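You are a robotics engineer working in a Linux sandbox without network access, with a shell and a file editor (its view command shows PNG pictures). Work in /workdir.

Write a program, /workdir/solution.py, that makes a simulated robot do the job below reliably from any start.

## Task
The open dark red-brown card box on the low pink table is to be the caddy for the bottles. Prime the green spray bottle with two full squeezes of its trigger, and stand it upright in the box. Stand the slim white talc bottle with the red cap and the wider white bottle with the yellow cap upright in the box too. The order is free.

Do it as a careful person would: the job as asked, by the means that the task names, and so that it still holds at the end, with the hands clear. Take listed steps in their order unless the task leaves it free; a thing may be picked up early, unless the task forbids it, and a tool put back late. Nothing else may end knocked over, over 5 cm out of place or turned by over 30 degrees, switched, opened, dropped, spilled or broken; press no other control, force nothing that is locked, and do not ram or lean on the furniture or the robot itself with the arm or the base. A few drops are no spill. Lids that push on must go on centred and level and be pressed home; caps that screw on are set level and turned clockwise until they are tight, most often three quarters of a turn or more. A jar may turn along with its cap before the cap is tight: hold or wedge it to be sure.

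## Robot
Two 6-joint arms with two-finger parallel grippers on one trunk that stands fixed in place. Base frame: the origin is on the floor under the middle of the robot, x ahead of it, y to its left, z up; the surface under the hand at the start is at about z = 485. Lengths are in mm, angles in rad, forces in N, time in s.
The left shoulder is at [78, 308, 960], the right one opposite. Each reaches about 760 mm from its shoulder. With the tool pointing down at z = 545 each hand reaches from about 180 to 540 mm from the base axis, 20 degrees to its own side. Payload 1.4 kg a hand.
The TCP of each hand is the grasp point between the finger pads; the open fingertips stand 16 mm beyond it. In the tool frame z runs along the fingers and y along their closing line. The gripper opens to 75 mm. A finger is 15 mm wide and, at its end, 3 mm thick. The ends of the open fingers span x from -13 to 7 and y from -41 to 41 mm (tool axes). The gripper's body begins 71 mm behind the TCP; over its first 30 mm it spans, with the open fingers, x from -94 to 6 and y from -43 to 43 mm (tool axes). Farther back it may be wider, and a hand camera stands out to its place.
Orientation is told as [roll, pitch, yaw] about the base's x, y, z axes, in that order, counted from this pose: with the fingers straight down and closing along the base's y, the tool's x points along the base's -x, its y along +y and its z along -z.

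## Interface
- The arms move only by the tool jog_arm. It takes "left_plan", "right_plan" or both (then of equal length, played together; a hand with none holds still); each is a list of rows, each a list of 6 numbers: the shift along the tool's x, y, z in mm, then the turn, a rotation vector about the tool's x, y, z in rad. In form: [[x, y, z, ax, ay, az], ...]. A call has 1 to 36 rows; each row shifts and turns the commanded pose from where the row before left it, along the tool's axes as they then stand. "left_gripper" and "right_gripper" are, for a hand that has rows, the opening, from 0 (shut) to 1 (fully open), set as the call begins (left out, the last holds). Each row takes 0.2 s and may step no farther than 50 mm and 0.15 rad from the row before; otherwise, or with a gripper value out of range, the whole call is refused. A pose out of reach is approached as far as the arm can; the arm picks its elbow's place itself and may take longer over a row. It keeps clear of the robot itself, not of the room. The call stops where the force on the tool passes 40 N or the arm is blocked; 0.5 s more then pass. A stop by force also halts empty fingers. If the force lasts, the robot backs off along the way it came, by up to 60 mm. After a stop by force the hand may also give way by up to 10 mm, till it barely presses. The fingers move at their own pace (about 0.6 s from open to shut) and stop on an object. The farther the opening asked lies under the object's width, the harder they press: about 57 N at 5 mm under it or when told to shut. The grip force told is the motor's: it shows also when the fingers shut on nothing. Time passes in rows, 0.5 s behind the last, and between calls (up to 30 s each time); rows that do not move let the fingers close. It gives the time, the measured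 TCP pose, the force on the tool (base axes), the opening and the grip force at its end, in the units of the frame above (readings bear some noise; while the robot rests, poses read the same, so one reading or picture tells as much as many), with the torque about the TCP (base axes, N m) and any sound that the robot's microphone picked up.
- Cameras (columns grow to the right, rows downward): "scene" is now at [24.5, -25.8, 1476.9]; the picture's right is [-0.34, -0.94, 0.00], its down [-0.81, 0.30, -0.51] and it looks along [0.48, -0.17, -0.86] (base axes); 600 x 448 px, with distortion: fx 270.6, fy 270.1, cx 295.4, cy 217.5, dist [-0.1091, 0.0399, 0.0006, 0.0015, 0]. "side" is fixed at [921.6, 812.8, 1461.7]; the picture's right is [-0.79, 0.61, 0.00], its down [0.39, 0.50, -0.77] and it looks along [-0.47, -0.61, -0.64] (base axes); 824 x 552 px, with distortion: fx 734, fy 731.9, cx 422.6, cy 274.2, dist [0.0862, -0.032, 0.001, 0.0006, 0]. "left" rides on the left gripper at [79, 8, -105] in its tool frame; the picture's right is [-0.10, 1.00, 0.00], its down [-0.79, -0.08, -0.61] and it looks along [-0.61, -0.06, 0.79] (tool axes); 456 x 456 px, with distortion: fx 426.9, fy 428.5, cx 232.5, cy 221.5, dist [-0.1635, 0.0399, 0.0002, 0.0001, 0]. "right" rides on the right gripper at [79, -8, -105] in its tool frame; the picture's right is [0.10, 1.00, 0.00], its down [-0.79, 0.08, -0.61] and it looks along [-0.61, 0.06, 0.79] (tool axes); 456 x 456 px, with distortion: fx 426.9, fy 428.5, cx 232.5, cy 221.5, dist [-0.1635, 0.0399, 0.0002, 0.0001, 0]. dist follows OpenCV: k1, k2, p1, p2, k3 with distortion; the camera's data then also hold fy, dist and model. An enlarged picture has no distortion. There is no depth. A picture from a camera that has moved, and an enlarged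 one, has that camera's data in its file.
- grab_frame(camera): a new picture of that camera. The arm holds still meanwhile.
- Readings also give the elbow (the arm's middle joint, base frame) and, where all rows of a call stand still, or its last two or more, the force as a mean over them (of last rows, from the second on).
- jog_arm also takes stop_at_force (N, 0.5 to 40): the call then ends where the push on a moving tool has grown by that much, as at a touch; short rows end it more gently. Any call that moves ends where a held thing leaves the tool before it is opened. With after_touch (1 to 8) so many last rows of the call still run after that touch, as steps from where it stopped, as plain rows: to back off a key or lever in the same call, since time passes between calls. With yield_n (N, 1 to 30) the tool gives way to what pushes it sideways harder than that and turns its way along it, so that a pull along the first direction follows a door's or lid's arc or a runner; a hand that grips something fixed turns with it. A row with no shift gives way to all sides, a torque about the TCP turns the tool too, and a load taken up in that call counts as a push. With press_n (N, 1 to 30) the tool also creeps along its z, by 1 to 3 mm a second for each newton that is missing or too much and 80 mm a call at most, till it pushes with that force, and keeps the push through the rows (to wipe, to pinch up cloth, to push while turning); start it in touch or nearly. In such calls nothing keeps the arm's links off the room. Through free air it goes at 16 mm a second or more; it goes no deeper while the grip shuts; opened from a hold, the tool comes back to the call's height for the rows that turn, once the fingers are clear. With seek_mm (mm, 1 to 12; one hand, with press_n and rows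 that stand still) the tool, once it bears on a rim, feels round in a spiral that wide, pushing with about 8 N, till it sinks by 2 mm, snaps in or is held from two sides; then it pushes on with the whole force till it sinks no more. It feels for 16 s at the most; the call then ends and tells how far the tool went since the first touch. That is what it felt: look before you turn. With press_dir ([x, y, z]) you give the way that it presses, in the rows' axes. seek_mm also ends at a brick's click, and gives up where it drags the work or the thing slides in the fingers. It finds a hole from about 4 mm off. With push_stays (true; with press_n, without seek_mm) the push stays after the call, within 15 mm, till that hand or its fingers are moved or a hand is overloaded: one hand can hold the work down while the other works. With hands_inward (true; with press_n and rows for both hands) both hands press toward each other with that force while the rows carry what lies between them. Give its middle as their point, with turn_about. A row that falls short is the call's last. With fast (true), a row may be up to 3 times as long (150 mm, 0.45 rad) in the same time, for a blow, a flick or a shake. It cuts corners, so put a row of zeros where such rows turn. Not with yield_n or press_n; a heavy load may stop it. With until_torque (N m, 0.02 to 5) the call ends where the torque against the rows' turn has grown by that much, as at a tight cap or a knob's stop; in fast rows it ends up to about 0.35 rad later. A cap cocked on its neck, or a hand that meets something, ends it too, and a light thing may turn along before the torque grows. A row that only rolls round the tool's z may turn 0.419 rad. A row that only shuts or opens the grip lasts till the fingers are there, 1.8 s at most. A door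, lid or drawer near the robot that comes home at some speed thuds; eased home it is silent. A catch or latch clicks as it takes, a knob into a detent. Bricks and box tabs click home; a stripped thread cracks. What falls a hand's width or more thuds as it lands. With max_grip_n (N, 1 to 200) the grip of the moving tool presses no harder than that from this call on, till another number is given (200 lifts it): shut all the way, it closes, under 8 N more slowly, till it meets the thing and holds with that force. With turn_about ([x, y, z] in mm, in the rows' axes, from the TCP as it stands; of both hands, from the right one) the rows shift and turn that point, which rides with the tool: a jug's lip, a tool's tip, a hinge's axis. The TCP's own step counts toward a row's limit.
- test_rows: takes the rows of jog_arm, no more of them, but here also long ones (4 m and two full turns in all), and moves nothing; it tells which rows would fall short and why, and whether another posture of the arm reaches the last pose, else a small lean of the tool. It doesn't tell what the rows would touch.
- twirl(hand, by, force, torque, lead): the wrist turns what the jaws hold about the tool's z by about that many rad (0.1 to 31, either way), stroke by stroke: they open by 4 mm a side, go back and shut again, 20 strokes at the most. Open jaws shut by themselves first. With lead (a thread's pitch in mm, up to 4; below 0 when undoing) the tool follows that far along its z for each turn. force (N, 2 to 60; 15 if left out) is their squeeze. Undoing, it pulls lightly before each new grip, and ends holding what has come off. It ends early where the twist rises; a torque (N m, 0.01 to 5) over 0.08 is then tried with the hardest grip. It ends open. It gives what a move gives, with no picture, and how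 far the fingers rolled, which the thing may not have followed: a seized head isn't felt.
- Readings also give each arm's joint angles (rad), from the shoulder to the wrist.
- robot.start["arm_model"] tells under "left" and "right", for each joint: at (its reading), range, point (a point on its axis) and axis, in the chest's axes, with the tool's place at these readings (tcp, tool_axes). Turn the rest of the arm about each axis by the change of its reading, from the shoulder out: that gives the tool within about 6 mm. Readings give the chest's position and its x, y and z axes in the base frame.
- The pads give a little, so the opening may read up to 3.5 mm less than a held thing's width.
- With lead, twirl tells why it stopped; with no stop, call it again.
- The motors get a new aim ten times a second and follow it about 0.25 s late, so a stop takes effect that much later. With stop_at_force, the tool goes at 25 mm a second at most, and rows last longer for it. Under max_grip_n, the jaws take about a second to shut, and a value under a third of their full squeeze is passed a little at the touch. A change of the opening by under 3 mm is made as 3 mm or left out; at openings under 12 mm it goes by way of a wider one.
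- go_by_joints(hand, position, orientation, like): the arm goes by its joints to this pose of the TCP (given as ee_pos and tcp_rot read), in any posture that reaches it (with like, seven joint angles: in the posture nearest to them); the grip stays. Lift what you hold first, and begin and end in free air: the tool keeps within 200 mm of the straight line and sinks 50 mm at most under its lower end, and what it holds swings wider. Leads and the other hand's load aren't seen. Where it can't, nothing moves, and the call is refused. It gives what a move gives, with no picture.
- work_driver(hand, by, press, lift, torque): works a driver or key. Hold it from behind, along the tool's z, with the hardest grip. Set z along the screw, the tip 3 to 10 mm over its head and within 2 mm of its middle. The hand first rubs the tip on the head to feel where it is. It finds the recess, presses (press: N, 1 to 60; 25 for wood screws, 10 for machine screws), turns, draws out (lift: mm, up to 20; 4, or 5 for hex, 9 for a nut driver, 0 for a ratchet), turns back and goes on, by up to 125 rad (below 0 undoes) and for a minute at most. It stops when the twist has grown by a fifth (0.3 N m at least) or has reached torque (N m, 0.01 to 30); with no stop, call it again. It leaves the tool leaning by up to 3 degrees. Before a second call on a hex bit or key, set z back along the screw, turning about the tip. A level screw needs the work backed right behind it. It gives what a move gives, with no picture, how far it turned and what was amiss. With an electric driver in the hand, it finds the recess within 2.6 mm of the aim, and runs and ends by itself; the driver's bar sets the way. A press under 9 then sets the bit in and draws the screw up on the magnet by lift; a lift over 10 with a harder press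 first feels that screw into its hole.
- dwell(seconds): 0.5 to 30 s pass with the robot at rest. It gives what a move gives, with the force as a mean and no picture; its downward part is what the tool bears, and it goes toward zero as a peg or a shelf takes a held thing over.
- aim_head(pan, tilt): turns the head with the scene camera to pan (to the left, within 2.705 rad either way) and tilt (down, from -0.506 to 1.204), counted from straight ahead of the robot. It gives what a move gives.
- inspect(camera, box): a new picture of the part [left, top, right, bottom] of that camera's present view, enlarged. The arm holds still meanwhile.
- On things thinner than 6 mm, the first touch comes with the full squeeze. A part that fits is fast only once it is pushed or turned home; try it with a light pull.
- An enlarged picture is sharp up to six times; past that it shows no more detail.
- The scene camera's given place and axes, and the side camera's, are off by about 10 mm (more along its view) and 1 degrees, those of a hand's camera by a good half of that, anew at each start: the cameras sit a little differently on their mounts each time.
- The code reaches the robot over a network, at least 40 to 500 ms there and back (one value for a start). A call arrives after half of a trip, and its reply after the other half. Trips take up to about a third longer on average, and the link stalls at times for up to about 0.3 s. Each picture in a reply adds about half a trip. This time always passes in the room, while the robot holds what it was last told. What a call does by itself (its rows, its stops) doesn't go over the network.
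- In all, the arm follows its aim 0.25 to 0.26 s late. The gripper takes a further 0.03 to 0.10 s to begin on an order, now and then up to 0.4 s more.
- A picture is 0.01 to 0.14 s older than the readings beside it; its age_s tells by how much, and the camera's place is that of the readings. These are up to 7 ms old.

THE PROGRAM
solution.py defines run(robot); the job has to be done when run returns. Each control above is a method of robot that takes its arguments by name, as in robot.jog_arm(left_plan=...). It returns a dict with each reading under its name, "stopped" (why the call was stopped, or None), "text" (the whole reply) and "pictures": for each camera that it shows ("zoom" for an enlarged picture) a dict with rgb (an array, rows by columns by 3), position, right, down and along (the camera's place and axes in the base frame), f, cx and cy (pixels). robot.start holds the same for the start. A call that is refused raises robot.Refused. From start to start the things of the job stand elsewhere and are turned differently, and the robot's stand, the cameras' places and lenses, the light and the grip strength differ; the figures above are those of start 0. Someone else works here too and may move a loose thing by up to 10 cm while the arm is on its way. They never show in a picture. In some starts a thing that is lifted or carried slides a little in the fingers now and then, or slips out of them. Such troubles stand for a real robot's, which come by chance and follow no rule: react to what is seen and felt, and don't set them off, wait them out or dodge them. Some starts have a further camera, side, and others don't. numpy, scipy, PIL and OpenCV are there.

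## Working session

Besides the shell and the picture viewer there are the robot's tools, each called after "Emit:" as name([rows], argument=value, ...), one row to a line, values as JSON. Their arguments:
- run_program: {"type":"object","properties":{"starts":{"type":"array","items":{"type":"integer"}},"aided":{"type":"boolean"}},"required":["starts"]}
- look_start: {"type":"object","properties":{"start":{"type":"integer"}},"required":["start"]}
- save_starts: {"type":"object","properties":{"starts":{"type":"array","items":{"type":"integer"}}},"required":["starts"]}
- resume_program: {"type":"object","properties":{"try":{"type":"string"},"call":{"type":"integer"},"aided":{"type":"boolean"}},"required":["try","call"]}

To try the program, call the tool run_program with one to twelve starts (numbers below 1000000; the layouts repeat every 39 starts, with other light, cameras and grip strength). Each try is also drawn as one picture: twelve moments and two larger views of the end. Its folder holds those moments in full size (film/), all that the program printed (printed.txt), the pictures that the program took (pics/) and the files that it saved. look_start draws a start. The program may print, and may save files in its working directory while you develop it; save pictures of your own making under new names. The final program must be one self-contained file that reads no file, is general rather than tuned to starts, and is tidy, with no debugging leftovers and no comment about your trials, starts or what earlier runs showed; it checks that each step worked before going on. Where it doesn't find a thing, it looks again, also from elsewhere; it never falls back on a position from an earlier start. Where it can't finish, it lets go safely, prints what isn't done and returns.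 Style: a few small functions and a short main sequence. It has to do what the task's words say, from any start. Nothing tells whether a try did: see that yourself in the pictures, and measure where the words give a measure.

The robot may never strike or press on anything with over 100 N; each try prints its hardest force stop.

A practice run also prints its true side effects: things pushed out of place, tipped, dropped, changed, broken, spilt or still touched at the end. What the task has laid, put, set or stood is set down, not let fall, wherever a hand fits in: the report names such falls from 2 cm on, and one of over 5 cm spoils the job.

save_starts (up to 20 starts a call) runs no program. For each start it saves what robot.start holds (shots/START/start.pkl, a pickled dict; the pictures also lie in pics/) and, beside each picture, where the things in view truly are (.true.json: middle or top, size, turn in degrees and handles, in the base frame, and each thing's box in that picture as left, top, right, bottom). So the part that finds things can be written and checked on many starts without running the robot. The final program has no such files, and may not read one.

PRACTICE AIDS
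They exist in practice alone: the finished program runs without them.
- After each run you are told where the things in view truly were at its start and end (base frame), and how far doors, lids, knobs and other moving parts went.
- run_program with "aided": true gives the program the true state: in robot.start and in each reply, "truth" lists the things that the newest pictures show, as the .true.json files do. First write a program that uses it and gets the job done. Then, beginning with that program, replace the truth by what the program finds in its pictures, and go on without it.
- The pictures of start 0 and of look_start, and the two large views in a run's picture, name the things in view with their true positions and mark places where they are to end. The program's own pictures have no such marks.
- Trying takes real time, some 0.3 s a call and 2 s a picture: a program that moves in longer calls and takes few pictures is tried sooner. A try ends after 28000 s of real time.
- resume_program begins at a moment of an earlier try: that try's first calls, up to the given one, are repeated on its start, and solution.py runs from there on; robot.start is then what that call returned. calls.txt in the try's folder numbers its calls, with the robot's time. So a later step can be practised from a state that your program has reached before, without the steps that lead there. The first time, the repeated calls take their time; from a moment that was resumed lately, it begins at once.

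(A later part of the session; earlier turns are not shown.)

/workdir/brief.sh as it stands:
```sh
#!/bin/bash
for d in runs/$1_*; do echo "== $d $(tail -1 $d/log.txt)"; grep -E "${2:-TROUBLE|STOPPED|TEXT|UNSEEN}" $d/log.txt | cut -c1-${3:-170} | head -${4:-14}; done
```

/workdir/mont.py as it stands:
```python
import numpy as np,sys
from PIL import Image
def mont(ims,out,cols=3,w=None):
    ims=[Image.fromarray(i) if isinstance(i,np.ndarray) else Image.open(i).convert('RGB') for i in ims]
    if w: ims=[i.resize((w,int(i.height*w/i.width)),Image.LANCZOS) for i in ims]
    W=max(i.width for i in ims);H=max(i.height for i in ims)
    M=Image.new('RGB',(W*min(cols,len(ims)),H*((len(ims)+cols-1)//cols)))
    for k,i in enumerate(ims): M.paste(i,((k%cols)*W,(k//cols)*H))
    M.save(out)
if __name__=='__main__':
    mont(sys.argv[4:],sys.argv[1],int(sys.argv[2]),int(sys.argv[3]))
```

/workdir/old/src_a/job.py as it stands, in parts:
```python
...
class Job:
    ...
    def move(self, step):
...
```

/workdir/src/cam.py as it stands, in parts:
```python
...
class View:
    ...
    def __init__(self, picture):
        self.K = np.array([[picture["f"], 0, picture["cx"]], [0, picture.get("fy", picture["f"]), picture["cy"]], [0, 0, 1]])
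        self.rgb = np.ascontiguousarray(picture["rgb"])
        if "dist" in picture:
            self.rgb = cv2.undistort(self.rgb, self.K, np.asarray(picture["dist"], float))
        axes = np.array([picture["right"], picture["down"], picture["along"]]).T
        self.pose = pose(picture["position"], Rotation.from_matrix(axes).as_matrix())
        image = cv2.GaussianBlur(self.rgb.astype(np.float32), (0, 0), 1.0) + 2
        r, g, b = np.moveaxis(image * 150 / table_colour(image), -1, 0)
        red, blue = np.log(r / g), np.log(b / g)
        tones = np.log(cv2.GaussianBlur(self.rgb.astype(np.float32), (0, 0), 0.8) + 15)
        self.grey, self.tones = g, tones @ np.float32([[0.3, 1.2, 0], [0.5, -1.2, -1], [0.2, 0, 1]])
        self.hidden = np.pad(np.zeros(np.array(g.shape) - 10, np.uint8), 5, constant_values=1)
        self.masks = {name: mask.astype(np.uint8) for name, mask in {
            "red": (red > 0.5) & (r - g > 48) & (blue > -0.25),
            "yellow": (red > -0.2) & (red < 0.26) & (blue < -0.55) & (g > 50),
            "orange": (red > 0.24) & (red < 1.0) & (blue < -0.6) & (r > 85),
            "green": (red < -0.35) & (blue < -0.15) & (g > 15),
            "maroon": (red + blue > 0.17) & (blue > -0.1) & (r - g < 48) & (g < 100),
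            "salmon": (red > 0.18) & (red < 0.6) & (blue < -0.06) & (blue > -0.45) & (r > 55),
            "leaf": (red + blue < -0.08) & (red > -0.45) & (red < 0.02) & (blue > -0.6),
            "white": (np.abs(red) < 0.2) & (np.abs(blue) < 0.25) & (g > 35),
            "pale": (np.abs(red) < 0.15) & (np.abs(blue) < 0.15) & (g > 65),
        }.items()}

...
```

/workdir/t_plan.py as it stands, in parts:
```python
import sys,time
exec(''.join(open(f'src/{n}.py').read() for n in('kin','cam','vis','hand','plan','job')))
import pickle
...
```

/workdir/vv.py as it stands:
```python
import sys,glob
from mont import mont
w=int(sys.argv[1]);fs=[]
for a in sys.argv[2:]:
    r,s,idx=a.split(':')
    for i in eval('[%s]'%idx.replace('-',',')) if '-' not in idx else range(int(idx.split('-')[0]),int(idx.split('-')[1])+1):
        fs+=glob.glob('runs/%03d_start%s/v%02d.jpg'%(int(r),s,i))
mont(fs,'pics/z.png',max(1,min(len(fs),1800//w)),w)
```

```bash
cd /workdir; ./brief.sh 034 "TROUBLE|STOPPED|STEP|TEXT|ABS|ease [1-9]" 150 24
```

```text
== runs/034_start303  282   538 END
  24    53 STEP 17s stow wide r t30 h-25 z77
  68   146 STEP 4s stow talc r t40 h82 z83
 114   235 STEP 2s shift spray l t30 h-1 z204 askew 15
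 129   263 STOPPED stopped in row 8 (left hand): the held thing left the tool; the commanded pose is now the  [('left', [569.8, 56.9, 776.6], 0.0), ('
 130   266 TROUBLE the left arm was stopped: stopped in row 8 (left hand): the held thing left the tool; the commanded pose is now the measured one
 150   308 STEP 2s shift spray l t60 h9 z202 askew 15
 195   388 STEP 1s prime spray r t78 h54 z152 askew 0
 229   456 STEP 1s stow spray r t30 h-37 z204 askew 0
 282   538 STEP 0s None
== runs/034_start313  236   441 END
  18    40 STEP 127s shift spray r t15 h-6 z205 askew 28
  59   129 STEP 4s stow wide l t30 h27 z77
 108   212 STEP 3s stow talc l t50 h-44 z82
 154   296 STEP 1s prime spray r t78 h-64 z152 askew 0
 165   323  at [-1.1 -1.6 -0.6] ease 3
 189   362 STEP 1s stow spray r t50 h14 z202 askew -15
 236   441 STEP 0s None
== runs/034_start318  232   417 END
  27    62 STEP 18s stow wide r t30 h-78 z77
  72   151 STEP 11s stow talc r t-15 h31 z87
 121   235 STEP 2s prime spray r t-63 h111 z163 askew 0
 159   307 STEP 1s stow spray r t30 h20 z204 askew 0
 178   334 STOPPED stopped in row 9 (right hand): the held thing left the tool; the commanded pose is now the [('left', [339.7, 436.9, 921.7], 75.0), 
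 179   336 TROUBLE the right arm was stopped: stopped in row 9 (right hand): the held thing left the tool; the commanded pose is now the measured one
 192   356 STEP 1s stow spray r t30 h20 z204 askew 0
 232   417 STEP 0s None
== runs/034_start322  198   373 END
  17    42 STEP 127s stow wide l t50 h63 z75
  67   151 STEP 15s stow talc l t50 h19 z82
 113   235 STEP 2s prime spray l t78 h27 z152 askew 0
 140   277  at [ 1.3  0.5 -0.2] ease 6
 151   297 STEP 2s stow spray l t67 h18 z147 askew 0
 198   373 STEP 0s None
== runs/034_start325  233   418 END
  25    55 STEP 13s stow wide r t30 h43 z77
  67   136 STEP 12s shift spray l t30 h45 z204 askew 0
 112   208 STEP 6s prime spray r t78 h53 z152 askew 0
 145   268 STEP 2s stow talc r t40 h85 z83
 191   349 STEP 1s stow spray r t50 h-37 z202 askew 0
 233   418 STEP 0s None
== runs/034_start329  225   542 END
  18    47 STEP 20s stow wide r t50 h25 z124
  69   171 STEP 12s stow talc r t40 h-13 z83
  83   210 TROUBLE the talc bottle isn't where it was
  97   243 STEP 14s stow talc r t40 h-63 z83
 139   351 STEP 3s prime spray l t90 h42 z154 askew 0
 177   432 STEP 2s stow spray r t70 h35 z201 askew -44
 188   462  at [-0.2  0.2 -0.3] ease 3
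 225   542 STEP 0s None
== runs/034_start335  284   532 END
  12    27 STOPPED stopped in row 2 (left hand): the force on the tool passed its limit at 40 N (the readings [('left', [416.1, -108.8, 912.4], 74.9),
  13    29 TROUBLE the left arm was stopped: stopped in row 2 (left hand): the force on the tool passed its limit at 40 N (the readings are from after
  24    53 STOPPED stopped in row 2 (left hand): the force on the tool passed its limit at 40 N (the readings [('left', [417.6, -111.9, 924.2], 74.9),
  25    55 TROUBLE the left arm was stopped: stopped in row 2 (left hand): the force on the tool passed its limit at 40 N (the readings are from after
  37    83 STEP 3s stow wide r t15 h-13 z78
  82   161 STEP 6s stow talc r t15 h88 z85
 127   254 STEP 2s prime spray l t-75 h-113 z166 askew 0
 135   275 TEXT ['left hand out of reach, approached as far as the arm can: row 2 (row 2: joint 4 at its end (1 is at the shoulder); short by 4.0 mm a
 139   284 TEXT ["left hand out of reach, approached as far as the arm can: row 2 (row 2: the arm would meet the robot's body; short by 7.0 mm and 0.0
 141   287 TEXT ["left hand out of reach, approached as far as the arm can: row 1 (row 1: the arm would meet the robot's body; short by 6.0 mm and 0.0
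 143   290 TEXT ["left hand out of reach, approached as far as the arm can: row 1 (row 1: the arm would meet the robot's body; short by 5.0 mm and 0.0
 145   293 TEXT ["left hand out of reach, approached as far as the arm can: row 1 (row 1: the arm would meet the robot's body; short by 6.0 mm and 0.0
 147   296 TEXT ["left hand out of reach, approached as far as the arm can: row 1 (row 1: the arm would meet the robot's body; short by 6.0 mm and 0.0
 149   298 TROUBLE the spray bottle is out of reach that way
 163   330 STEP 2s shift spray l t-0 h-22 z206 askew 0
 203   393 STEP 1s prime spray r t78 h47 z152 askew 0
 237   457 STEP 1s stow spray r t15 h-50 z205 askew 0
 284   532 STEP 0s None
== runs/034_start338  288   564 END
  25    58 STEP 10s stow wide l t50 h-33 z75
  75   154 STEP 10s stow talc l t50 h-42 z82
 124   249 STEP 3s shift spray l t30 h76 z204 askew 0
 140   280 STOPPED stopped in row 7 (left hand): the held thing left the tool; the commanded pose is now the  [('left', [543.6, 257.6, 756.0], 0.0), (
 141   282 TROUBLE the left arm was stopped: stopped in row 7 (left hand): the held thing left the tool; the commanded pose is now the measured one
 157   314 STEP 3s shift spray l t60 h60 z202 askew -15
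 201   399 STEP 1s prime spray l t78 h53 z152 askew 0
 242   478 STEP 1s stow spray l t60 h-30 z202 askew 0
 288   564 STEP 0s None
== runs/034_start340  244   524 END
  16    43 STEP 23s stow wide l t60 h-62 z75
  71   179 STEP 12s stow talc l t40 h-53 z83
 118   280 STEP 3s prime spray l t78 h58 z152 askew 0
 156   355 STEP 2s shift spray l t15 h-14 z205 askew 15
 197   434 STEP 1s stow spray l t60 h-45 z202 askew 0
 244   524 STEP 0s None
== runs/034_start342  240   440 END
  26    51 STEP 16s stow wide r t30 h-25 z77
  70   137 STEP 18s stow talc r t40 h84 z83
 116   233 STEP 3s shift spray l t40 h-1 z203 askew 15
 156   299 STEP 2s prime spray l t78 h-45 z152 askew 0
 195   368 STEP 1s stow spray r t30 h2 z204 askew 15
 240   440 STEP 0s None
== runs/034_start346  277   521 END
  25    49 STEP 11s stow wide r t40 h-14 z76
  73   135 STEP 13s stow talc r t30 h-94 z84
 123   237 STEP 3s prime spray l t78 h22 z152 askew 0
 147   278 TROUBLE the spray bottle is out of reach that way
 163   316 STEP 2s shift spray r t70 h21 z201 askew -28
 203   391 STEP 1s prime spray r t78 h-38 z152 askew 0
 225   433 STEP 1s stow spray r t50 h54 z202 askew 0
 277   521 STEP 0s None
== runs/034_start349  338   670 END
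  17    40 STEP 77s shift talc l t30 h-4 z84
  60   141 STEP 63s stow wide r t50 h-10 z124
 116   273 STEP 6s stow talc r t50 h-37 z82
 165   371 STEP 2s shift spray l t15 h1 z205 askew 0
 205   435 STEP 2s prime spray l t78 h53 z152 askew 0
 247   511 STEP 2s shift spray l t15 h-29 z205 askew 0
 290   579 STEP 2s stow spray r t70 h-12 z201 askew 0
 338   670 STEP 0s None
```

```bash
cd /workdir; for d in runs/0[23]*; do [ -f $d/log.txt ] && awk -v d=$d '/STEP/{s=$0} / grip /{g=$0} /STOPPED.*held thing/{print d, substr(s,12,60), "|", substr(g,12,24), "|", $1, substr($0,index($0,"[("),130)}' $d/log.txt; done; echo; cat runs/0[23]*/log.txt | grep -E "STEP.*(stow|shift)" | awk '{print $6}' | sort | uniq -c; sed -n '1,/^  37 /p' runs/034_start335/log.txt | cut -c1-260; head -20 runs/034_start335/lead.txt
```

```text
runs/020_start105 STEP 8s shift spray r t40 h48 z207 askew 0 |  grip 23.8 56.9 trig Non | 84 [('left', [333.2, 410.6, 915.4], 75.0), ('right', [382.1, 223.2, 785.7], 0.0)] []
runs/031_start120 STEP 2s shift spray l t15 h42 z209 askew 0 |  grip 23.8 57.2 trig Non | 124 [('left', [430.2, 174.3, 750.0], 0.0), ('right', [327.8, -415.5, 923.7], 74.9)] []
runs/031_start120 STEP 2s shift spray r t40 h-16 z207 askew 15 |  grip 23.8 57.5 trig Non | 162 [('left', [331.2, 415.2, 928.9], 74.9), ('right', [436.9, 209.3, 790.1], 0.0)] []
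runs/032_start140 STEP 1s stow spray r t15 h-39 z209 askew 0 |  grip 23.8 57.1 trig -0. | 241 [('left', [312.7, 434.9, 922.5], 74.8), ('right', [495.1, -61.5, 912.0], 0.0)] ['heard: thud']
runs/032_start153 STEP 2s shift spray r t15 h45 z209 askew 0 |  grip 23.8 56.9 trig -0. | 128 [('left', [340.5, 428.5, 925.2], 74.9), ('right', [284.4, 59.1, 748.2], 0.0)] []
runs/034_start303 STEP 2s shift spray l t30 h-1 z204 askew 15 |  grip 23.8 56.5 trig Non | 129 [('left', [569.8, 56.9, 776.6], 0.0), ('right', [344.4, -431.0, 924.7], 74.9)] []
runs/034_start318 STEP 1s stow spray r t30 h20 z204 askew 0 |  grip 23.9 51.5 trig Non | 178 [('left', [339.7, 436.9, 921.7], 75.0), ('right', [467.7, -33.1, 769.9], 0.0)] []
runs/034_start338 STEP 3s shift spray l t30 h76 z204 askew 0 |  grip 23.8 58.5 trig Non | 140 [('left', [543.6, 257.6, 756.0], 0.0), ('right', [347.5, -422.1, 924.9], 75.0)] []

    134 spray
     71 talc
     64 wide
   0     0   way l None l t-0 h-24 z435 [330. 420.] room [11, 96, 95]  0.1s
   2     7   way r None r t-0 h24 z435 [ 330. -420.] room [-9, 98, 95]  0.1s
   7    15   way l None l t20 h-11 z234 [ 422. -118.] room [97, 99, 108]  0.2s
  12    27 STOPPED stopped in row 2 (left hand): the force on the tool passed its limit at 40 N (the readings [('left', [416.1, -108.8, 912.4], 74.9), ('right', [329.4, -420.3, 918.7], 74.9)] []
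  13    29 TROUBLE the left arm was stopped: stopped in row 2 (left hand): the force on the tool passed its limit at 40 N (the readings are from after the stop); the commanded pose is now the measured one
  13    29   way l None l t-0 h-24 z435 [330. 420.] room [136, 95, 95]  0.1s
  17    37   way l None l t20 h-11 z234 [ 422. -118.] room [94, 99, 107]  0.2s
  22    49  sight 1 l box  q 0.89 m 9.6 s 1.3 [ 32.2 -72.2  43. ] [-8.6 -3.2  0.6] E [-0.   0.6  1.2  6.8  3.   1.3] [-1.9  6.   0.8] 
  22    49   way l None l t-0 h-24 z435 [330. 420.] room [96, 83, 83]  0.2s
  24    53 STOPPED stopped in row 2 (left hand): the force on the tool passed its limit at 40 N (the readings [('left', [417.6, -111.9, 924.2], 74.9), ('right', [329.4, -420.3, 918.7], 74.9)] []
  25    55 TROUBLE the left arm was stopped: stopped in row 2 (left hand): the force on the tool passed its limit at 40 N (the readings are from after the stop); the commanded pose is now the measured one
  25    55   way l None l t-0 h-24 z435 [330. 420.] room [135, 83, 83]  0.1s
  28    62   way r None r t-0 h-42 z280 [ 430. -221.] room [94, 64, 85]  0.1s
  31    67  sight 2 r box  q 0.74 m 7.3 s 0.6 [ 26.3 -12.8 -10.6] [ 0.3  1.2 -1.5] E [ 0.4 -0.8 -0.2 -0.2 -0.4 -0.7] [-34.7  10.5   3.7] 
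  31    67   way r None r t-30 h22 z395 [ 247. -154.] room [67, 67, 67]  0.3s
  33    73 pin 2 flask False
  33    73   way r None r t-30 h11 z395 [ 241. -286.] room [67, 67, 78]  0.2s
  35    77 pin 2 flask False
  35    77   way r None r t-0 h72 z382 [291. -48.] room [78, 70, 76]  0.2s
  37    83 pin 2 flask False
1 l 21 q [-0.71, 0.59, 1.3, 1.25, 0.0, -0.71] lead [0, -10, -4, 4, 0, 0] miss [0.6 1.7 3.3]
2 l 40 q [0.37, 0.26, 1.75, 1.12, -0.01, 0.37] lead [3, -10, 4, -4, -5, 4] miss [-0.4 -1.4 -0.7]
3 r 21 q [0.25, 0.33, 1.51, 1.3, -0.01, 0.25] lead [0, -10, -4, 4, 0, 0] miss [ 0.  -0.3  0.7]
4 r 40 q [-0.36, 0.24, 1.62, 1.27, -0.0, -0.36] lead [-3, -10, 4, -4, 5, -4] miss [-0.3  0.7  0.3]
5 r 40 q [-0.37, 0.27, 1.76, 1.11, 0.01, -0.37] lead [-3, 10, 4, -4, 5, -4] miss [-0.8 -0.6  0.4]
8 l 40 q [0.36, 0.26, 1.74, 1.14, -0.01, 0.37] lead [3, -10, -4, 4, -5, 4] miss [ 1.4 -0.5  1.6]
9 l 40 q [-0.85, 1.04, 0.49, 1.14, -0.06, 0.18] lead [-3, 10, -4, 4, -5, -4] miss [-7.1  4.8  0.4]
10 l 14 q [-0.85, 1.04, 0.53, 1.16, -0.07, 0.18] lead [-3, 2, 4, 4, -5, -3] miss [ 8.8  0.8 10. ]
11 l 14 q [-0.85, 1.02, 0.54, 1.16, -0.07, 0.18] lead [-3, -10, -4, 4, -5, -3] miss [ 6.2 -0.1  0.8]
14 l 40 q [0.37, 0.25, 1.75, 1.13, 0.0, 0.37] lead [3, -10, 4, -4, 5, 4] miss [ 2.8  2.5 -7.2]
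15 l 14 q [0.37, 0.27, 1.77, 1.11, -0.0, 0.36] lead [-3, 10, 4, -4, 0, -4] miss [0.5 0.  0.3]
18 l 40 q [0.36, 0.26, 1.73, 1.16, -0.0, 0.36] lead [-3, 2, -4, 4, 0, -4] miss [ 0.8 -0.4 -0.5]
19 l 40 q [-0.85, 1.05, 0.48, 1.16, -0.07, 0.18] lead [-3, 10, -4, 4, -5, -4] miss [-4.1  2.   2.9]
20 l 40 q [-0.85, 1.26, 0.85, 0.68, -0.07, 0.19] lead [-3, 10, 4, -4, -5, 2] miss [-4.3 -1.  -7.5]
21 l 14 q [-0.85, 1.27, 0.86, 0.67, -0.07, 0.19] lead [0, 10, -4, -3, -4, -1] miss [ 1.1 -0.1 -1.8]
23 l 40 q [-0.85, 1.02, 0.54, 1.19, -0.06, 0.19] lead [0, -10, -4, 4, -3, 2] miss [ 8.7 -0.   8.6]
26 l 40 q [0.35, 0.25, 1.74, 0.98, -0.07, 0.33] lead [3, -10, 4, -4, 5, 4] miss [-1.6  0.2  0. ]
29 r 40 q [0.14, 0.62, 1.52, 1.01, -0.01, 0.66] lead [3, 10, -4, -4, -5, 4] miss [-0.2 -2.5 -0.5]
30 r 40 q [0.14, 0.77, 1.63, 0.73, 0.0, 0.67] lead [3, 10, 4, -4, 5, 4] miss [ 0.   3.8 -2.7]
32 r 40 q [0.7, 0.66, 1.62, 1.38, -0.16, -0.28] lead [3, -10, -4, 4, -5, -4] miss [ 0.  -0.5  1.6]
```

```bash
cd /workdir; cat > t_sl.py <<'E'
import glob,re,numpy as np
for d in sorted(glob.glob('runs/03[1-9]_*')):
    try: L=open(d+'/log.txt').read().split('\n')
    except: continue
    o=[]
    for l in L:
        m=re.search(r' hold \d+ (\w+) q ([\d.]+) m [\d.]+ \[(.*?)\] \[(.*?)\]',l)
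        if m:
            v=np.array(m[3].split(),float);o.append('%s%.0f'%(m[1][0],np.linalg.norm(v)*np.sign(-v[2])))
        if 'STOPPED' in l and 'held thing' in l: o.append('OUT')
    print(d[5:],' '.join(o))
E
python t_sl.py; sed -n '/^ 114 /,/^ 150 /p' runs/034_start303/log.txt | cut -c1-200 | head -14;  awk '$1>=124 && $1<=131' runs/034_start303/lead.txt; grep -E "^ *(12[6-9]|130) " runs/034_start303/calls.txt | cut -c1-300
```

```text
031_start108 w3 t-1 s-3 s3 s-0
031_start111 w-0 t-4 s3 s11
031_start112 t-1 w-3 w-1 s-2 s-2
031_start113 w-1 t1 s-2 s-6 s-1
031_start114 w3 t2 s2 s-4 s-2 s-1
031_start115 w-1 t2 t-2 s-2 s6 s11 s-3 s-3 s3 s-3
031_start116 w-0 t4 s5 s1
031_start117 w2 t-1 s-6
031_start118 s-6 w1 t-1 t-2 s-1 s-1
031_start119 w-3 s4 t1 s4 s-2
031_start120 w1 t1 OUT OUT s2 s-4 s-2
031_start121 w-1 t-1 t1 s-6
032_start140 w27 t-1 s1 OUT
032_start147 w1 t0 s-3 s5 s1 s6 s9 s5 s13 s2 s-1
032_start148 t-5 w2 s-3 s-3
032_start149 w3 t-1 s2 s0 s1
032_start151 t-2 w-2 w-2 s-3 s-2
032_start153 w2 t1 OUT s9 s3 s2 s-1
032_start154 t1 t1 w-1 s0 s4 s6 s-1
032_start155 w-2 t0 s2 s2
032_start157 s-6 w2 t0 s-1 s-1
032_start163 w2 t-2 s-5 s9 s1
032_start173 w-2 w-1 t-2 s2 s3 s1
032_start184 w-2 w-3 t2 s-2 s-2 s2
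033_start140 w2 t-2 s2 s-2 s12
033_start147 w2 t1 s-4 s6 s4
033_start158 w2 s4 t1 s-2
033_start166 w1 t8 s2
033_start179 w2 t-1 s8 s2
033_start185 t3 w1 s2
033_start186 w2 t1 s-3 s3
033_start190 w3 t1 s-2 s-2
033_start192 w0 t1 s-2 s3 s-2
033_start193 t0 t-0 w0 w-1 s4 s-2 s5
033_start194 w-2 t1 s-1
033_start251 w-3 w-3 t1 s2 s-6 s-4
034_start303 w1 t4 OUT s-3 s4
034_start313 s-3 w1 t-1 s-3
034_start318 w2 t-4 OUT s9
034_start322 w-1 t0 s-1
034_start325 w2 s1 t0 s-3
034_start329 w-2 w-1 t-0 s4
034_start335 w1 t-2 s4 s-2
034_start338 w0 t-1 OUT s-5 s1
034_start340 w2 w2 t2 s-7 s-2
034_start342 w2 t-1 s-5 s-3
034_start346 w-2 t2 s-1 s-2
034_start349 t-1 w1 w-1 t1 s4 s-3 s-2
 114   235 map 27 |box [ 603. -147.]  |spray [539.  86.]  |posy [ 346. -231.]  |flask [ 147. -188.]  |wide [ 569. -180.]  |talc [ 575. -105.] 
 114   235 STEP 2s shift spray l t30 h-1 z204 askew 15
 114   235   way l None l t10 h29 z312 [445.  88.] room [79, 70, 71]  0.1s
 117   244  sight 28 l spray  q 0.59 m 2.9 s 1.1 [-1.6  5.5  5.4] [-0.3  0.6 -0.6] E [ 0.6 -0.4  0.2  2.  -1.5 -2.6] [-4.5 21.8  1.9] 
 117   244   way l None l t30 h-2 z260 [443. 133.] room [69, 26, 26]  0.1s
 120   249  sight 29 l spray  q 0.63 m 4.0 s 1.7 [ 3.4 -0.3 -1.6] [ 0.1  2.7 -0.4] E [ 0.7 -0.5  0.3  1.1 -1.2 -2.3] [-12.2  21.    1.2] 
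 123   254  sight 30 l spray  q 0.59 m 4.0 s 1.2 [-1.7  1.8  1.8] [0.4 2.6 0.2] E [ 0.7 -0.4  0.3  0.2 -1.  -2.1] [-15.5  20.4  -1.7] 
 124   256  at [ 0.2 -0.5 -1. ] ease 0
 127   259  grip 23.8 56.5 trig None
 129   263 STOPPED stopped in row 8 (left hand): the held thing left the tool; the commanded pose is now the  [('left', [569.8, 56.9, 776.6], 0.0), ('right', [344.4, -431.0, 924.7], 74.9)] []
 130   266 TROUBLE the left arm was stopped: stopped in row 8 (left hand): the held thing left the tool; the commanded pose is now the measured one
 132   268  grip 0.0 44.1 trig None
 136   276   way l None l t-0 h-24 z435 [330. 420.] room [60, 83, 96]  0.1s
 141   284   way l None l t20 h36 z304 [370. -84.] room [95, 64, 63]  0.2s
124 l 14 q [-0.45, 1.14, 1.31, 0.17, 0.02, 0.04] lead [3, 10, -4, 4, -5, -2] miss [ 0.2 -0.5 -1. ]
126 259.0 s jog_arm
127 259.2 s grab_frame
128 261.1 s jog_arm
129 263.4 s jog_arm
130 265.7 s dwell
```

```bash
cd /workdir; sed -n '/^  69 /,/^  97 .*STEP/p' runs/034_start329/log.txt | cut -c1-220;  sed -n '/^ 123 /,/^ 163 .*STEP/p' runs/034_start346/log.txt | cut -c1-220; grep -h "sight [12] . box" runs/034_*/log.txt | cut -c12-150
```

```text
  69   171 map 16 |talc [434. -53.]  |box [ 680. -157.]  |flask [ 224. -243.]  |spray [639.  46.]  |posy [ 413. -290.]  |wide [ 692. -217.] 
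  69   171 STEP 12s stow talc r t40 h-13 z83
  69   171   way r None r t20 h-37 z234 [ 515. -113.] room [95, 69, 62]  0.1s
  72   192  sight 17 r box  q 0.57 m 1.4 s 0.7 [-4.4 -4.5 -5.9] [-0.4  0.6 -0. ] E [ 0.3 -0.3 -0.2  1.5 -0.7 -2.8] [-6.  -2.1 -0.2] 
  72   192   way r None r t-0 h-36 z214 [395. -53.] room [66, 59, 85]  0.1s
  74   195  sight 18 r talc  q 0.58 m 1.2 s 0.8 [-2.8  3.9 -2.3] [-0.5 -0.5 -0.1] E [ 0.3 -0.4 -0.2  1.6 -0.6 -2.9] [-3.5 -5.5  1. ] 
  74   195   way r None r t40 h-16 z159 [369. -76.] room [80, 55, 45]  0.2s
  78   202  sight 19 r talc  q 0.47 m 0.8 s 1.7 [-3.4  1.2  4.4] [ 0.4 -0.2  0.1] E [ 0.3 -0.4 -0.4  2.2 -0.7 -3. ] [-0.8 -5.2 -2.4] 
  83   210  sight 20 r talc UNSEEN q 0.26 m 5.9 s 1.8 [ 8.9  2.  -0.5] [ 0.1 -2.9 -0.2] E [ 0.3 -0.4 -0.4  2.2 -0.7 -3. ] [-0.8 -5.2 -2.4] 
  83   210 TROUBLE the talc bottle isn't where it was
  85   216   way r None r t-0 h24 z435 [ 330. -420.] room [46, 55, 89]  0.1s
  90   226   way r None r t10 h3 z261 [ 553. -191.] room [90, 57, 65]  0.2s
  93   233  sight 21 r box  q 0.67 m 1.0 s 0.6 [ 2.1  1.8 -5.6] [-1.3  0.8  1.1] E [ 0.  -0.7 -0.6  1.6  0.3 -2.1] [-10.1 -12.6  -1.7] 
  93   233   way r None r t-20 h102 z352 [455. -45.] room [61, 61, 128]  0.2s
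  97   243  sight 22 r talc  q 0.59 m 4.5 s 0.8 [-12.6   1.5  -5.5] [ 1.1 -2.6  0.2] E [-0.2 -0.8 -0.7  2.9  0.6 -3.2] [ -3.8 -10.2   1.8] 
  97   243 pin 23 talc (array([420., -58.]), '')
  97   243 map 24 |talc [420. -58.]  |box [ 681. -157.]  |flask [ 224. -243.]  |spray [639.  45.]  |posy [ 413. -290.]  |wide [ 692. -218.] 
  97   243 STEP 14s stow talc r t40 h-63 z83
 123   237 map 27 |box [ 600. -196.]  |spray [585. 103.]  |posy [ 376. -264.]  |flask [ 192. -210.]  |wide [ 589. -151.]  |talc [ 556. -246.] 
 123   237 STEP 3s prime spray l t78 h22 z152 askew 0
 123   237   way l None l t20 h24 z258 [499. 100.] room [84, 75, 55]  0.1s
 126   247  sight 28 l spray  q 0.56 m 6.4 s 0.8 [-11.1   6.6   3.1] [-0.5  2.6  1.1] E [-0.8 -0.3  0.4  0.   0.5  2.7] [-16.4  18.7   2.6] 
 126   247   way l None l t78 h28 z172 [478.  89.] room [53, 62, 55]  0.1s
 131   256  sight 29 l spray  q 0.47 m 2.5 s 1.8 [1.4 4.1 5.7] [ 0.6  0.5 -2.1] E [-0.8 -0.2 -0.1  0.7  1.   2. ] [-18.5  14.9  -1.9] 
 134   260  sight 30 l spray  q 0.48 m 0.4 s 1.9 [-0.2  1.2  1.8] [-0.  -0.4  0.5] E [-0.9 -0.2 -0.   0.8  0.9  1.9] [-17.4  14.8  -2. ] 
 136   264  at [ 1.7  0.5 -0.5] ease 0
 140   268  grip 51.3 26.3 trig None
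 143   273  sight 33 l spray  q 0.46 m 2.8 s 1.7 [-1.1 -4.6 -0.5] [ 0.3  1.  -8.5] E [-0.9 -0.2 -0.1  0.6  1.3  1.9] [-18.1  14.4  -3.2] 
 147   278  sight 34 l spray  q 0.51 m 0.3 s 2.0 [-0.6  3.6 -0.1] [ 0.2  0.5 -1.9] E [-0.9 -0.2 -0.2  0.5  1.3  1.8] [-18.4  13.7  -3.9] 
 147   278 TROUBLE the spray bottle is out of reach that way
 148   281   way l None l t-0 h-24 z435 [330. 420.] room [59, 70, 96]  0.2s
 153   291   way l None l t20 h19 z304 [391. -76.] room [98, 64, 81]  0.1s
 156   299  sight 35 l box  q 0.72 m 1.1 s 1.3 [ 6.5 -3.7 -6.5] [-1.1  0.6  0.7] E [-1.1 -0.6 -0.4  1.4  2.3  2.7] [-25.8  12.3  -1.3] 
 156   299   way l None l t-0 h-24 z435 [330. 420.] room [84, 68, 89]  0.1s
 159   309   way r None r t30 h-10 z233 [476.  46.] room [102, 70, 63]  0.2s
 163   316  sight 36 r spray  q 0.54 m 0.8 s 1.7 [ 3.   2.  -2.2] [ 0.4  1.3 -0.3] E [ 0.1 -0.8 -0.6 -1.8 -1.  -1.9] [-42.8   6.9  -7.2] 
 163   316 pin 37 spray (array([581., 106.]), '')
 163   316 map 38 |box [ 600. -196.]  |spray [581. 106.]  |posy [ 377. -264.]  |flask [ 192. -210.]  |wide [ 589. -151.]  |talc [ 556. -245.] 
 163   316 STEP 2s shift spray r t70 h21 z201 askew -28
 sight 1 l box  q 0.70 m 6.2 s 0.9 [ 17.8 -35.7  -1.8] [ 0.4 -2.9 -2.3] E [ 0.7 -0.6 -0.   2.7 -1.6 -2.3] [-4.2 24.9  4.8] 
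 sight 2 r box  q 0.74 m 1.7 s 0.7 [34.7  6.2  2.8] [ 1.  -2.  -0.1] E [ 0.2 -0.   0.3  2.  -0.   0.1] [-15.7   1.1   1.2] 
 sight 1 l box  q 0.92 m 1.3 s 0.6 [ 16.1 -19.4   1.9] [-0.7 -0.8 -2.2] E [ 0.2 -0.1  0.2  1.   0.5 -1.4] [-10.    8.    0.7] 
 sight 2 r box  q 0.98 m 1.6 s 0.8 [13.6 -3.4  2.7] [ 1.9  0.  -2.7] E [ 0.5  0.1  0.1  0.6 -0.8 -2.2] [-8.1  6.2  0.1] 
 sight 1 l box  q 0.83 m 5.0 s 1.3 [  6.2 -14.1  17.7] [-5.8 -1.   2.8] E [-0.2  0.3  0.4  3.6  1.   3.4] [  8.  -13.6   0.7] 
 sight 2 r box  q 0.74 m 2.4 s 0.6 [ 2.1 16.7 -9.8] [0.1 0.4 3.1] E [-0.4 -0.6 -0.3  0.5 -0.5  1.9] [-7.6 -8.1  3.4] 
 sight 1 l box  q 0.94 m 5.1 s 0.7 [-16.3 -35.4   4. ] [-0.1 -1.5 -4. ] E [ 0.9 -0.   0.   1.4  0.5 -2.8] [17.7 16.3  0.9] 
 sight 2 r box  q 0.85 m 3.4 s 0.7 [-13.8   1.4   3.1] [ 0.9 -1.9 -1.7] E [-0.3 -0.1 -0.1  1.6  0.9 -1.7] [23.7  2.6  1.3] 
 sight 1 l box  q 0.97 m 1.0 s 0.7 [ 0.1  4.5 -7.6] [ 0.8  1.7 -0.4] E [-0.2 -0.1 -0.1 -1.5  0.6 -0.3] [-11.9   2.7  -0.4] 
 sight 2 r box  q 0.71 m 1.6 s 0.7 [10.  -0.8 -9.1] [ 0.2  0.6 -1.1] E [ 0.2 -0.5 -0.3  0.2 -0.3 -0.6] [-14.   -1.2   2.4] 
 sight 1 l box  q 0.97 m 2.4 s 0.8 [ 10.1 -14.   24.6] [-2.  -3.1  1.6] E [ 0.2  0.4  0.5  2.6 -0.9  0.7] [12.9  0.8 -0.9] 
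 sight 2 r box  q 0.75 m 2.1 s 0.6 [10.   5.5 -2.3] [ 1.8 -1.4 -2.6] E [ 0.2 -0.3 -0.1  2.2 -1.1 -1.9] [3.6 1.6 2.9] 
 sight 1 l box  q 0.89 m 9.6 s 1.3 [ 32.2 -72.2  43. ] [-8.6 -3.2  0.6] E [-0.   0.6  1.2  6.8  3.   1.3] [-1.9  6.   0.8] 
 sight 2 r box  q 0.74 m 7.3 s 0.6 [ 26.3 -12.8 -10.6] [ 0.3  1.2 -1.5] E [ 0.4 -0.8 -0.2 -0.2 -0.4 -0.7] [-34.7  10.5   3.7] 
 sight 1 l box  q 0.66 m 3.0 s 0.9 [  9.3 -19.8   4.9] [-3.2 -1.7 -2.6] E [ 0.1 -0.   0.2  3.   2.2 -0.8] [ 4.8 -8.5  1.9] 
 sight 2 r box  q 0.52 m 5.9 s 0.9 [ 4.8  5.7 -9. ] [ 4.4  1.2 -3.3] E [ 0.6 -0.5 -0.3  1.9 -3.3 -3.6] [-6.1 10.3  3.5] 
 sight 1 l box  q 0.81 m 5.2 s 0.7 [  0.6 -30.1  -8.8] [ 0.2 -0.4  1.2] E [ 0.6 -0.6 -0.2  1.1 -0.5  0.4] [-0.7 26.4  4.1] 
 sight 2 r box  q 0.97 m 4.1 s 1.0 [-13.1 -25.8 -15.6] [ 0.4  3.7 -1. ] E [ 0.7 -0.2 -0.4 -2.4 -2.1 -1.4] [-10.4  16.1  -0.3] 
 sight 1 l box  q 0.66 m 5.7 s 1.1 [ -0.6 -27.7  -2.7] [ 0.2 -2.1  0.9] E [ 0.7 -0.6 -0.2  2.2 -1.5 -0.2] [11.5 21.6  4. ] 
 sight 2 r box  q 0.66 m 0.9 s 0.6 [24.  12.   5.2] [ 0.6 -2.  -0.8] E [-0.1  0.1  0.3  1.6  0.3 -0.4] [-7.4 -6.8  0.3] 
 sight 1 l box  q 0.62 m 5.9 s 1.3 [ 31.9 -21.2  -2.6] [-1.9  0.2  3.3] E [-0.3 -0.5  0.1  1.6  0.2  2.7] [-22.   18.    4.7] 
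 sight 2 r box  q 0.69 m 4.4 s 0.7 [ 17.9 -16.5 -13.3] [-0.4  0.9 -1.2] E [ 0.5 -0.8 -0.4  0.2  0.  -0.3] [-24.5   7.8   4. ] 
 sight 1 l box  q 0.65 m 4.6 s 1.0 [ -1.3  -2.9 -26.7] [ 1.2  2.4 -0.4] E [ 0.1 -1.  -0.7 -0.9  0.1  0. ] [-19.1  12.4   4.2] 
 sight 2 r box  q 0.80 m 0.5 s 0.9 [5.5 3.3 1.1] [ 0.9 -0.8 -1.9] E [ 0.1 -0.   0.   1.  -0.2 -1.4] [ 2.1 -0.   0.8] 
```

```bash
cd /workdir; python vv.py 456 034:329:18,19,20 034:338:1,2 034:346:33
```

```text
(no output)
```

View /workdir/pics/z.png

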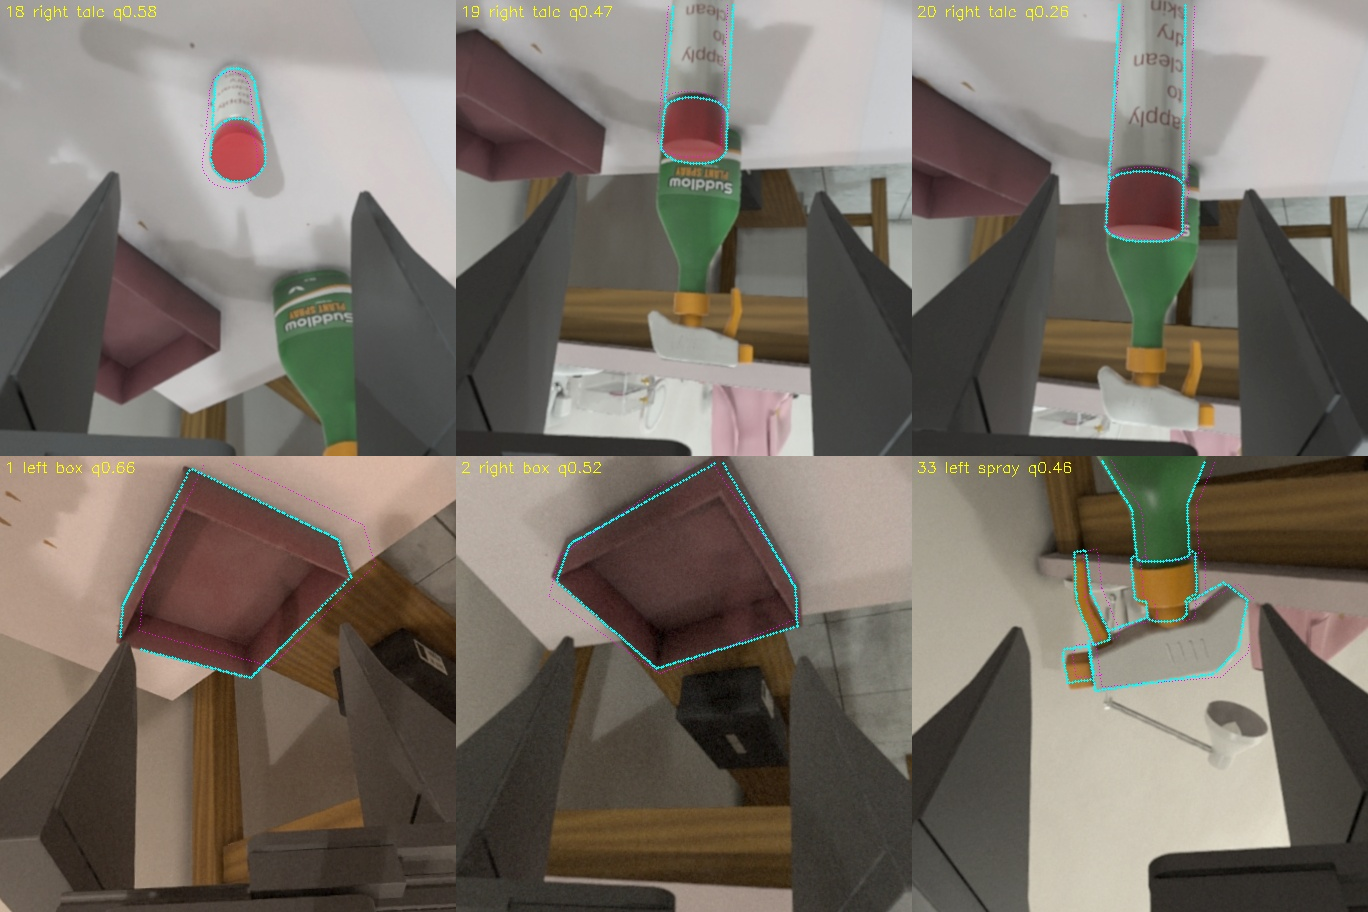

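```bash
cd /workdir; export OMP_NUM_THREADS=1; cat > t_red.py <<'E'
import glob,pickle,sys
src=''.join(open(f'src/{n}.py').read() for n in('kin','cam','vis'))
A={};exec(src,A)
B={};exec(src.replace('(red > 0.5) & (r - g > 48) & (blue > -0.25)','(red > 0.5) & ((r - g > 48) | (red > 0.9) & (r > 35)) & (blue > -0.25)'),B)
import numpy as np
rows=[];fp=[]
for f in sorted(glob.glob('runs/03[34]_*/s*.pkl')):
    pic,vp,n,T0,S,gap,load,hid=pickle.load(open(f,'rb'))
    if n=='talc':
        r=[]
        for M in(A,B):
            v=M['View'](pic);v.pose=vp;v.hidden=hid.copy();F=M['track'](v,n,T0,S);r.append(F)
        rows.append((r[0].match,r[1].match,np.linalg.norm(r[0].move[:3]-r[1].move[:3]),f))
    elif n=='box':
        a,b=A['View'](pic),B['View'](pic);fp.append((int((b.masks['red']>a.masks['red']).sum()),int(a.masks['red'].sum()),f))
rows.sort();print(len(rows))
for r in rows[:14]: print('%.2f %.2f %.1f %s'%r)
print(np.mean([r[:3] for r in rows],0),max(r[2] for r in rows))
print(sorted(fp)[-8:])
E
python t_red.py
```

```text
139
0.26 0.34 10.2 runs/034_start329/s20.pkl
0.36 0.36 16.7 runs/033_start251/s20.pkl
0.37 0.38 0.0 runs/034_start346/s20.pkl
0.38 0.37 7.8 runs/034_start338/s20.pkl
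0.39 0.39 1.6 runs/034_start338/s19.pkl
0.40 0.40 0.1 runs/033_start194/s20.pkl
0.42 0.42 0.1 runs/034_start349/s06.pkl
0.43 0.42 0.1 runs/034_start322/s21.pkl
0.43 0.44 0.0 runs/033_start190/s20.pkl
0.45 0.45 0.1 runs/034_start329/s28.pkl
0.46 0.46 0.2 runs/033_start192/s21.pkl
0.46 0.46 0.1 runs/033_start251/s19.pkl
0.46 0.54 0.2 runs/033_start158/s30.pkl
0.46 0.47 0.0 runs/034_start349/s09.pkl
[0.64476543 0.65917363 0.59454907] 16.707764742625773
[(1298, 302, 'runs/033_start190/s24.pkl'), (1333, 157, 'runs/033_start158/s31.pkl'), (1443, 4573, 'runs/034_start335/s22.pkl'), (1512, 4523, 'runs/033_start179/s22.pkl'), (1684, 0, 'runs/033_start166/s22.pkl'), (1709, 1599, 'runs/034_start346/s24.pkl'), (2050, 0, 'runs/034_start340/s24.pkl'), (2193, 4224, 'runs/033_start140/s22.pkl')]
```

```bash
cd /workdir; python vv.py 456 033:251:19,20 034:346:20 034:338:19,20 033:194:20; for a in 033_start251 034_start346 034_start338 033_start194; do grep -E "sight (19|20) " runs/$a/log.txt | cut -c12-200; done
```

```text
 sight 19 r talc  q 0.46 m 2.0 s 1.8 [-3.9  1.3  7.6] [-0.3 -0.3  0.3] E [ 0.  -0.4 -0.1  1.5 -2.4 -2.8] [23.5  4.7 -2. ] err [23.2 -0.7]
 sight 20 r talc  q 0.36 m 0.3 s 1.5 [-1.1 -1.8  0.8] [-0.3 -0.   0.1] E [ 0.  -0.4 -0.1  1.5 -2.3 -2.7] [24.1  5.4 -2.8] err [22.9 -1.2]
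 sight 19 r talc  q 0.60 m 1.2 s 1.6 [ 2.6 -3.2  4.7] [-0.1  0.5 -0. ] E [ 0.  -1.3 -0.9 -0.9 -0.9 -1.7] [-42.    6.   -6.5] 
 sight 20 r talc  q 0.37 m 0.2 s 1.4 [1.  1.3 0. ] [ 0.2  0.4 -0.1] E [ 0.1 -1.3 -0.9 -1.  -1.1 -1.7] [-43.2   5.6  -6.6] 
 sight 19 l talc  q 0.39 m 0.4 s 2.1 [ 1.6  3.9 -0.8] [ 0.3 -0.5 -0.2] E [ 0.7 -0.  -0.4  2.  -1.1  0.3] [ 6.1 11.8 -1.7] 
 sight 20 l talc  q 0.38 m 1.3 s 1.7 [-1.2  4.4  2.3] [-0.2 -0.   0.1] E [ 0.7 -0.  -0.5  2.1 -1.1  0.3] [ 6.9  8.9 -3.3] 
 sight 19 r talc  q 0.58 m 1.0 s 1.6 [4.8 0.7 5.1] [ 0.6 -0.6 -0.1] E [-1.  -1.1 -0.9  1.5  2.8 -0.8] [ -0.2 -24.6  -7.6] err [  8.4 -11.9]
 sight 20 r talc  q 0.40 m 0.2 s 1.4 [-0.7 -1.5  0.4] [ 0.3  0.4 -0. ] E [-0.9 -1.1 -1.   1.5  2.6 -0.8] [ -0.5 -23.5  -8.4] err [  8.2 -12.4]
```

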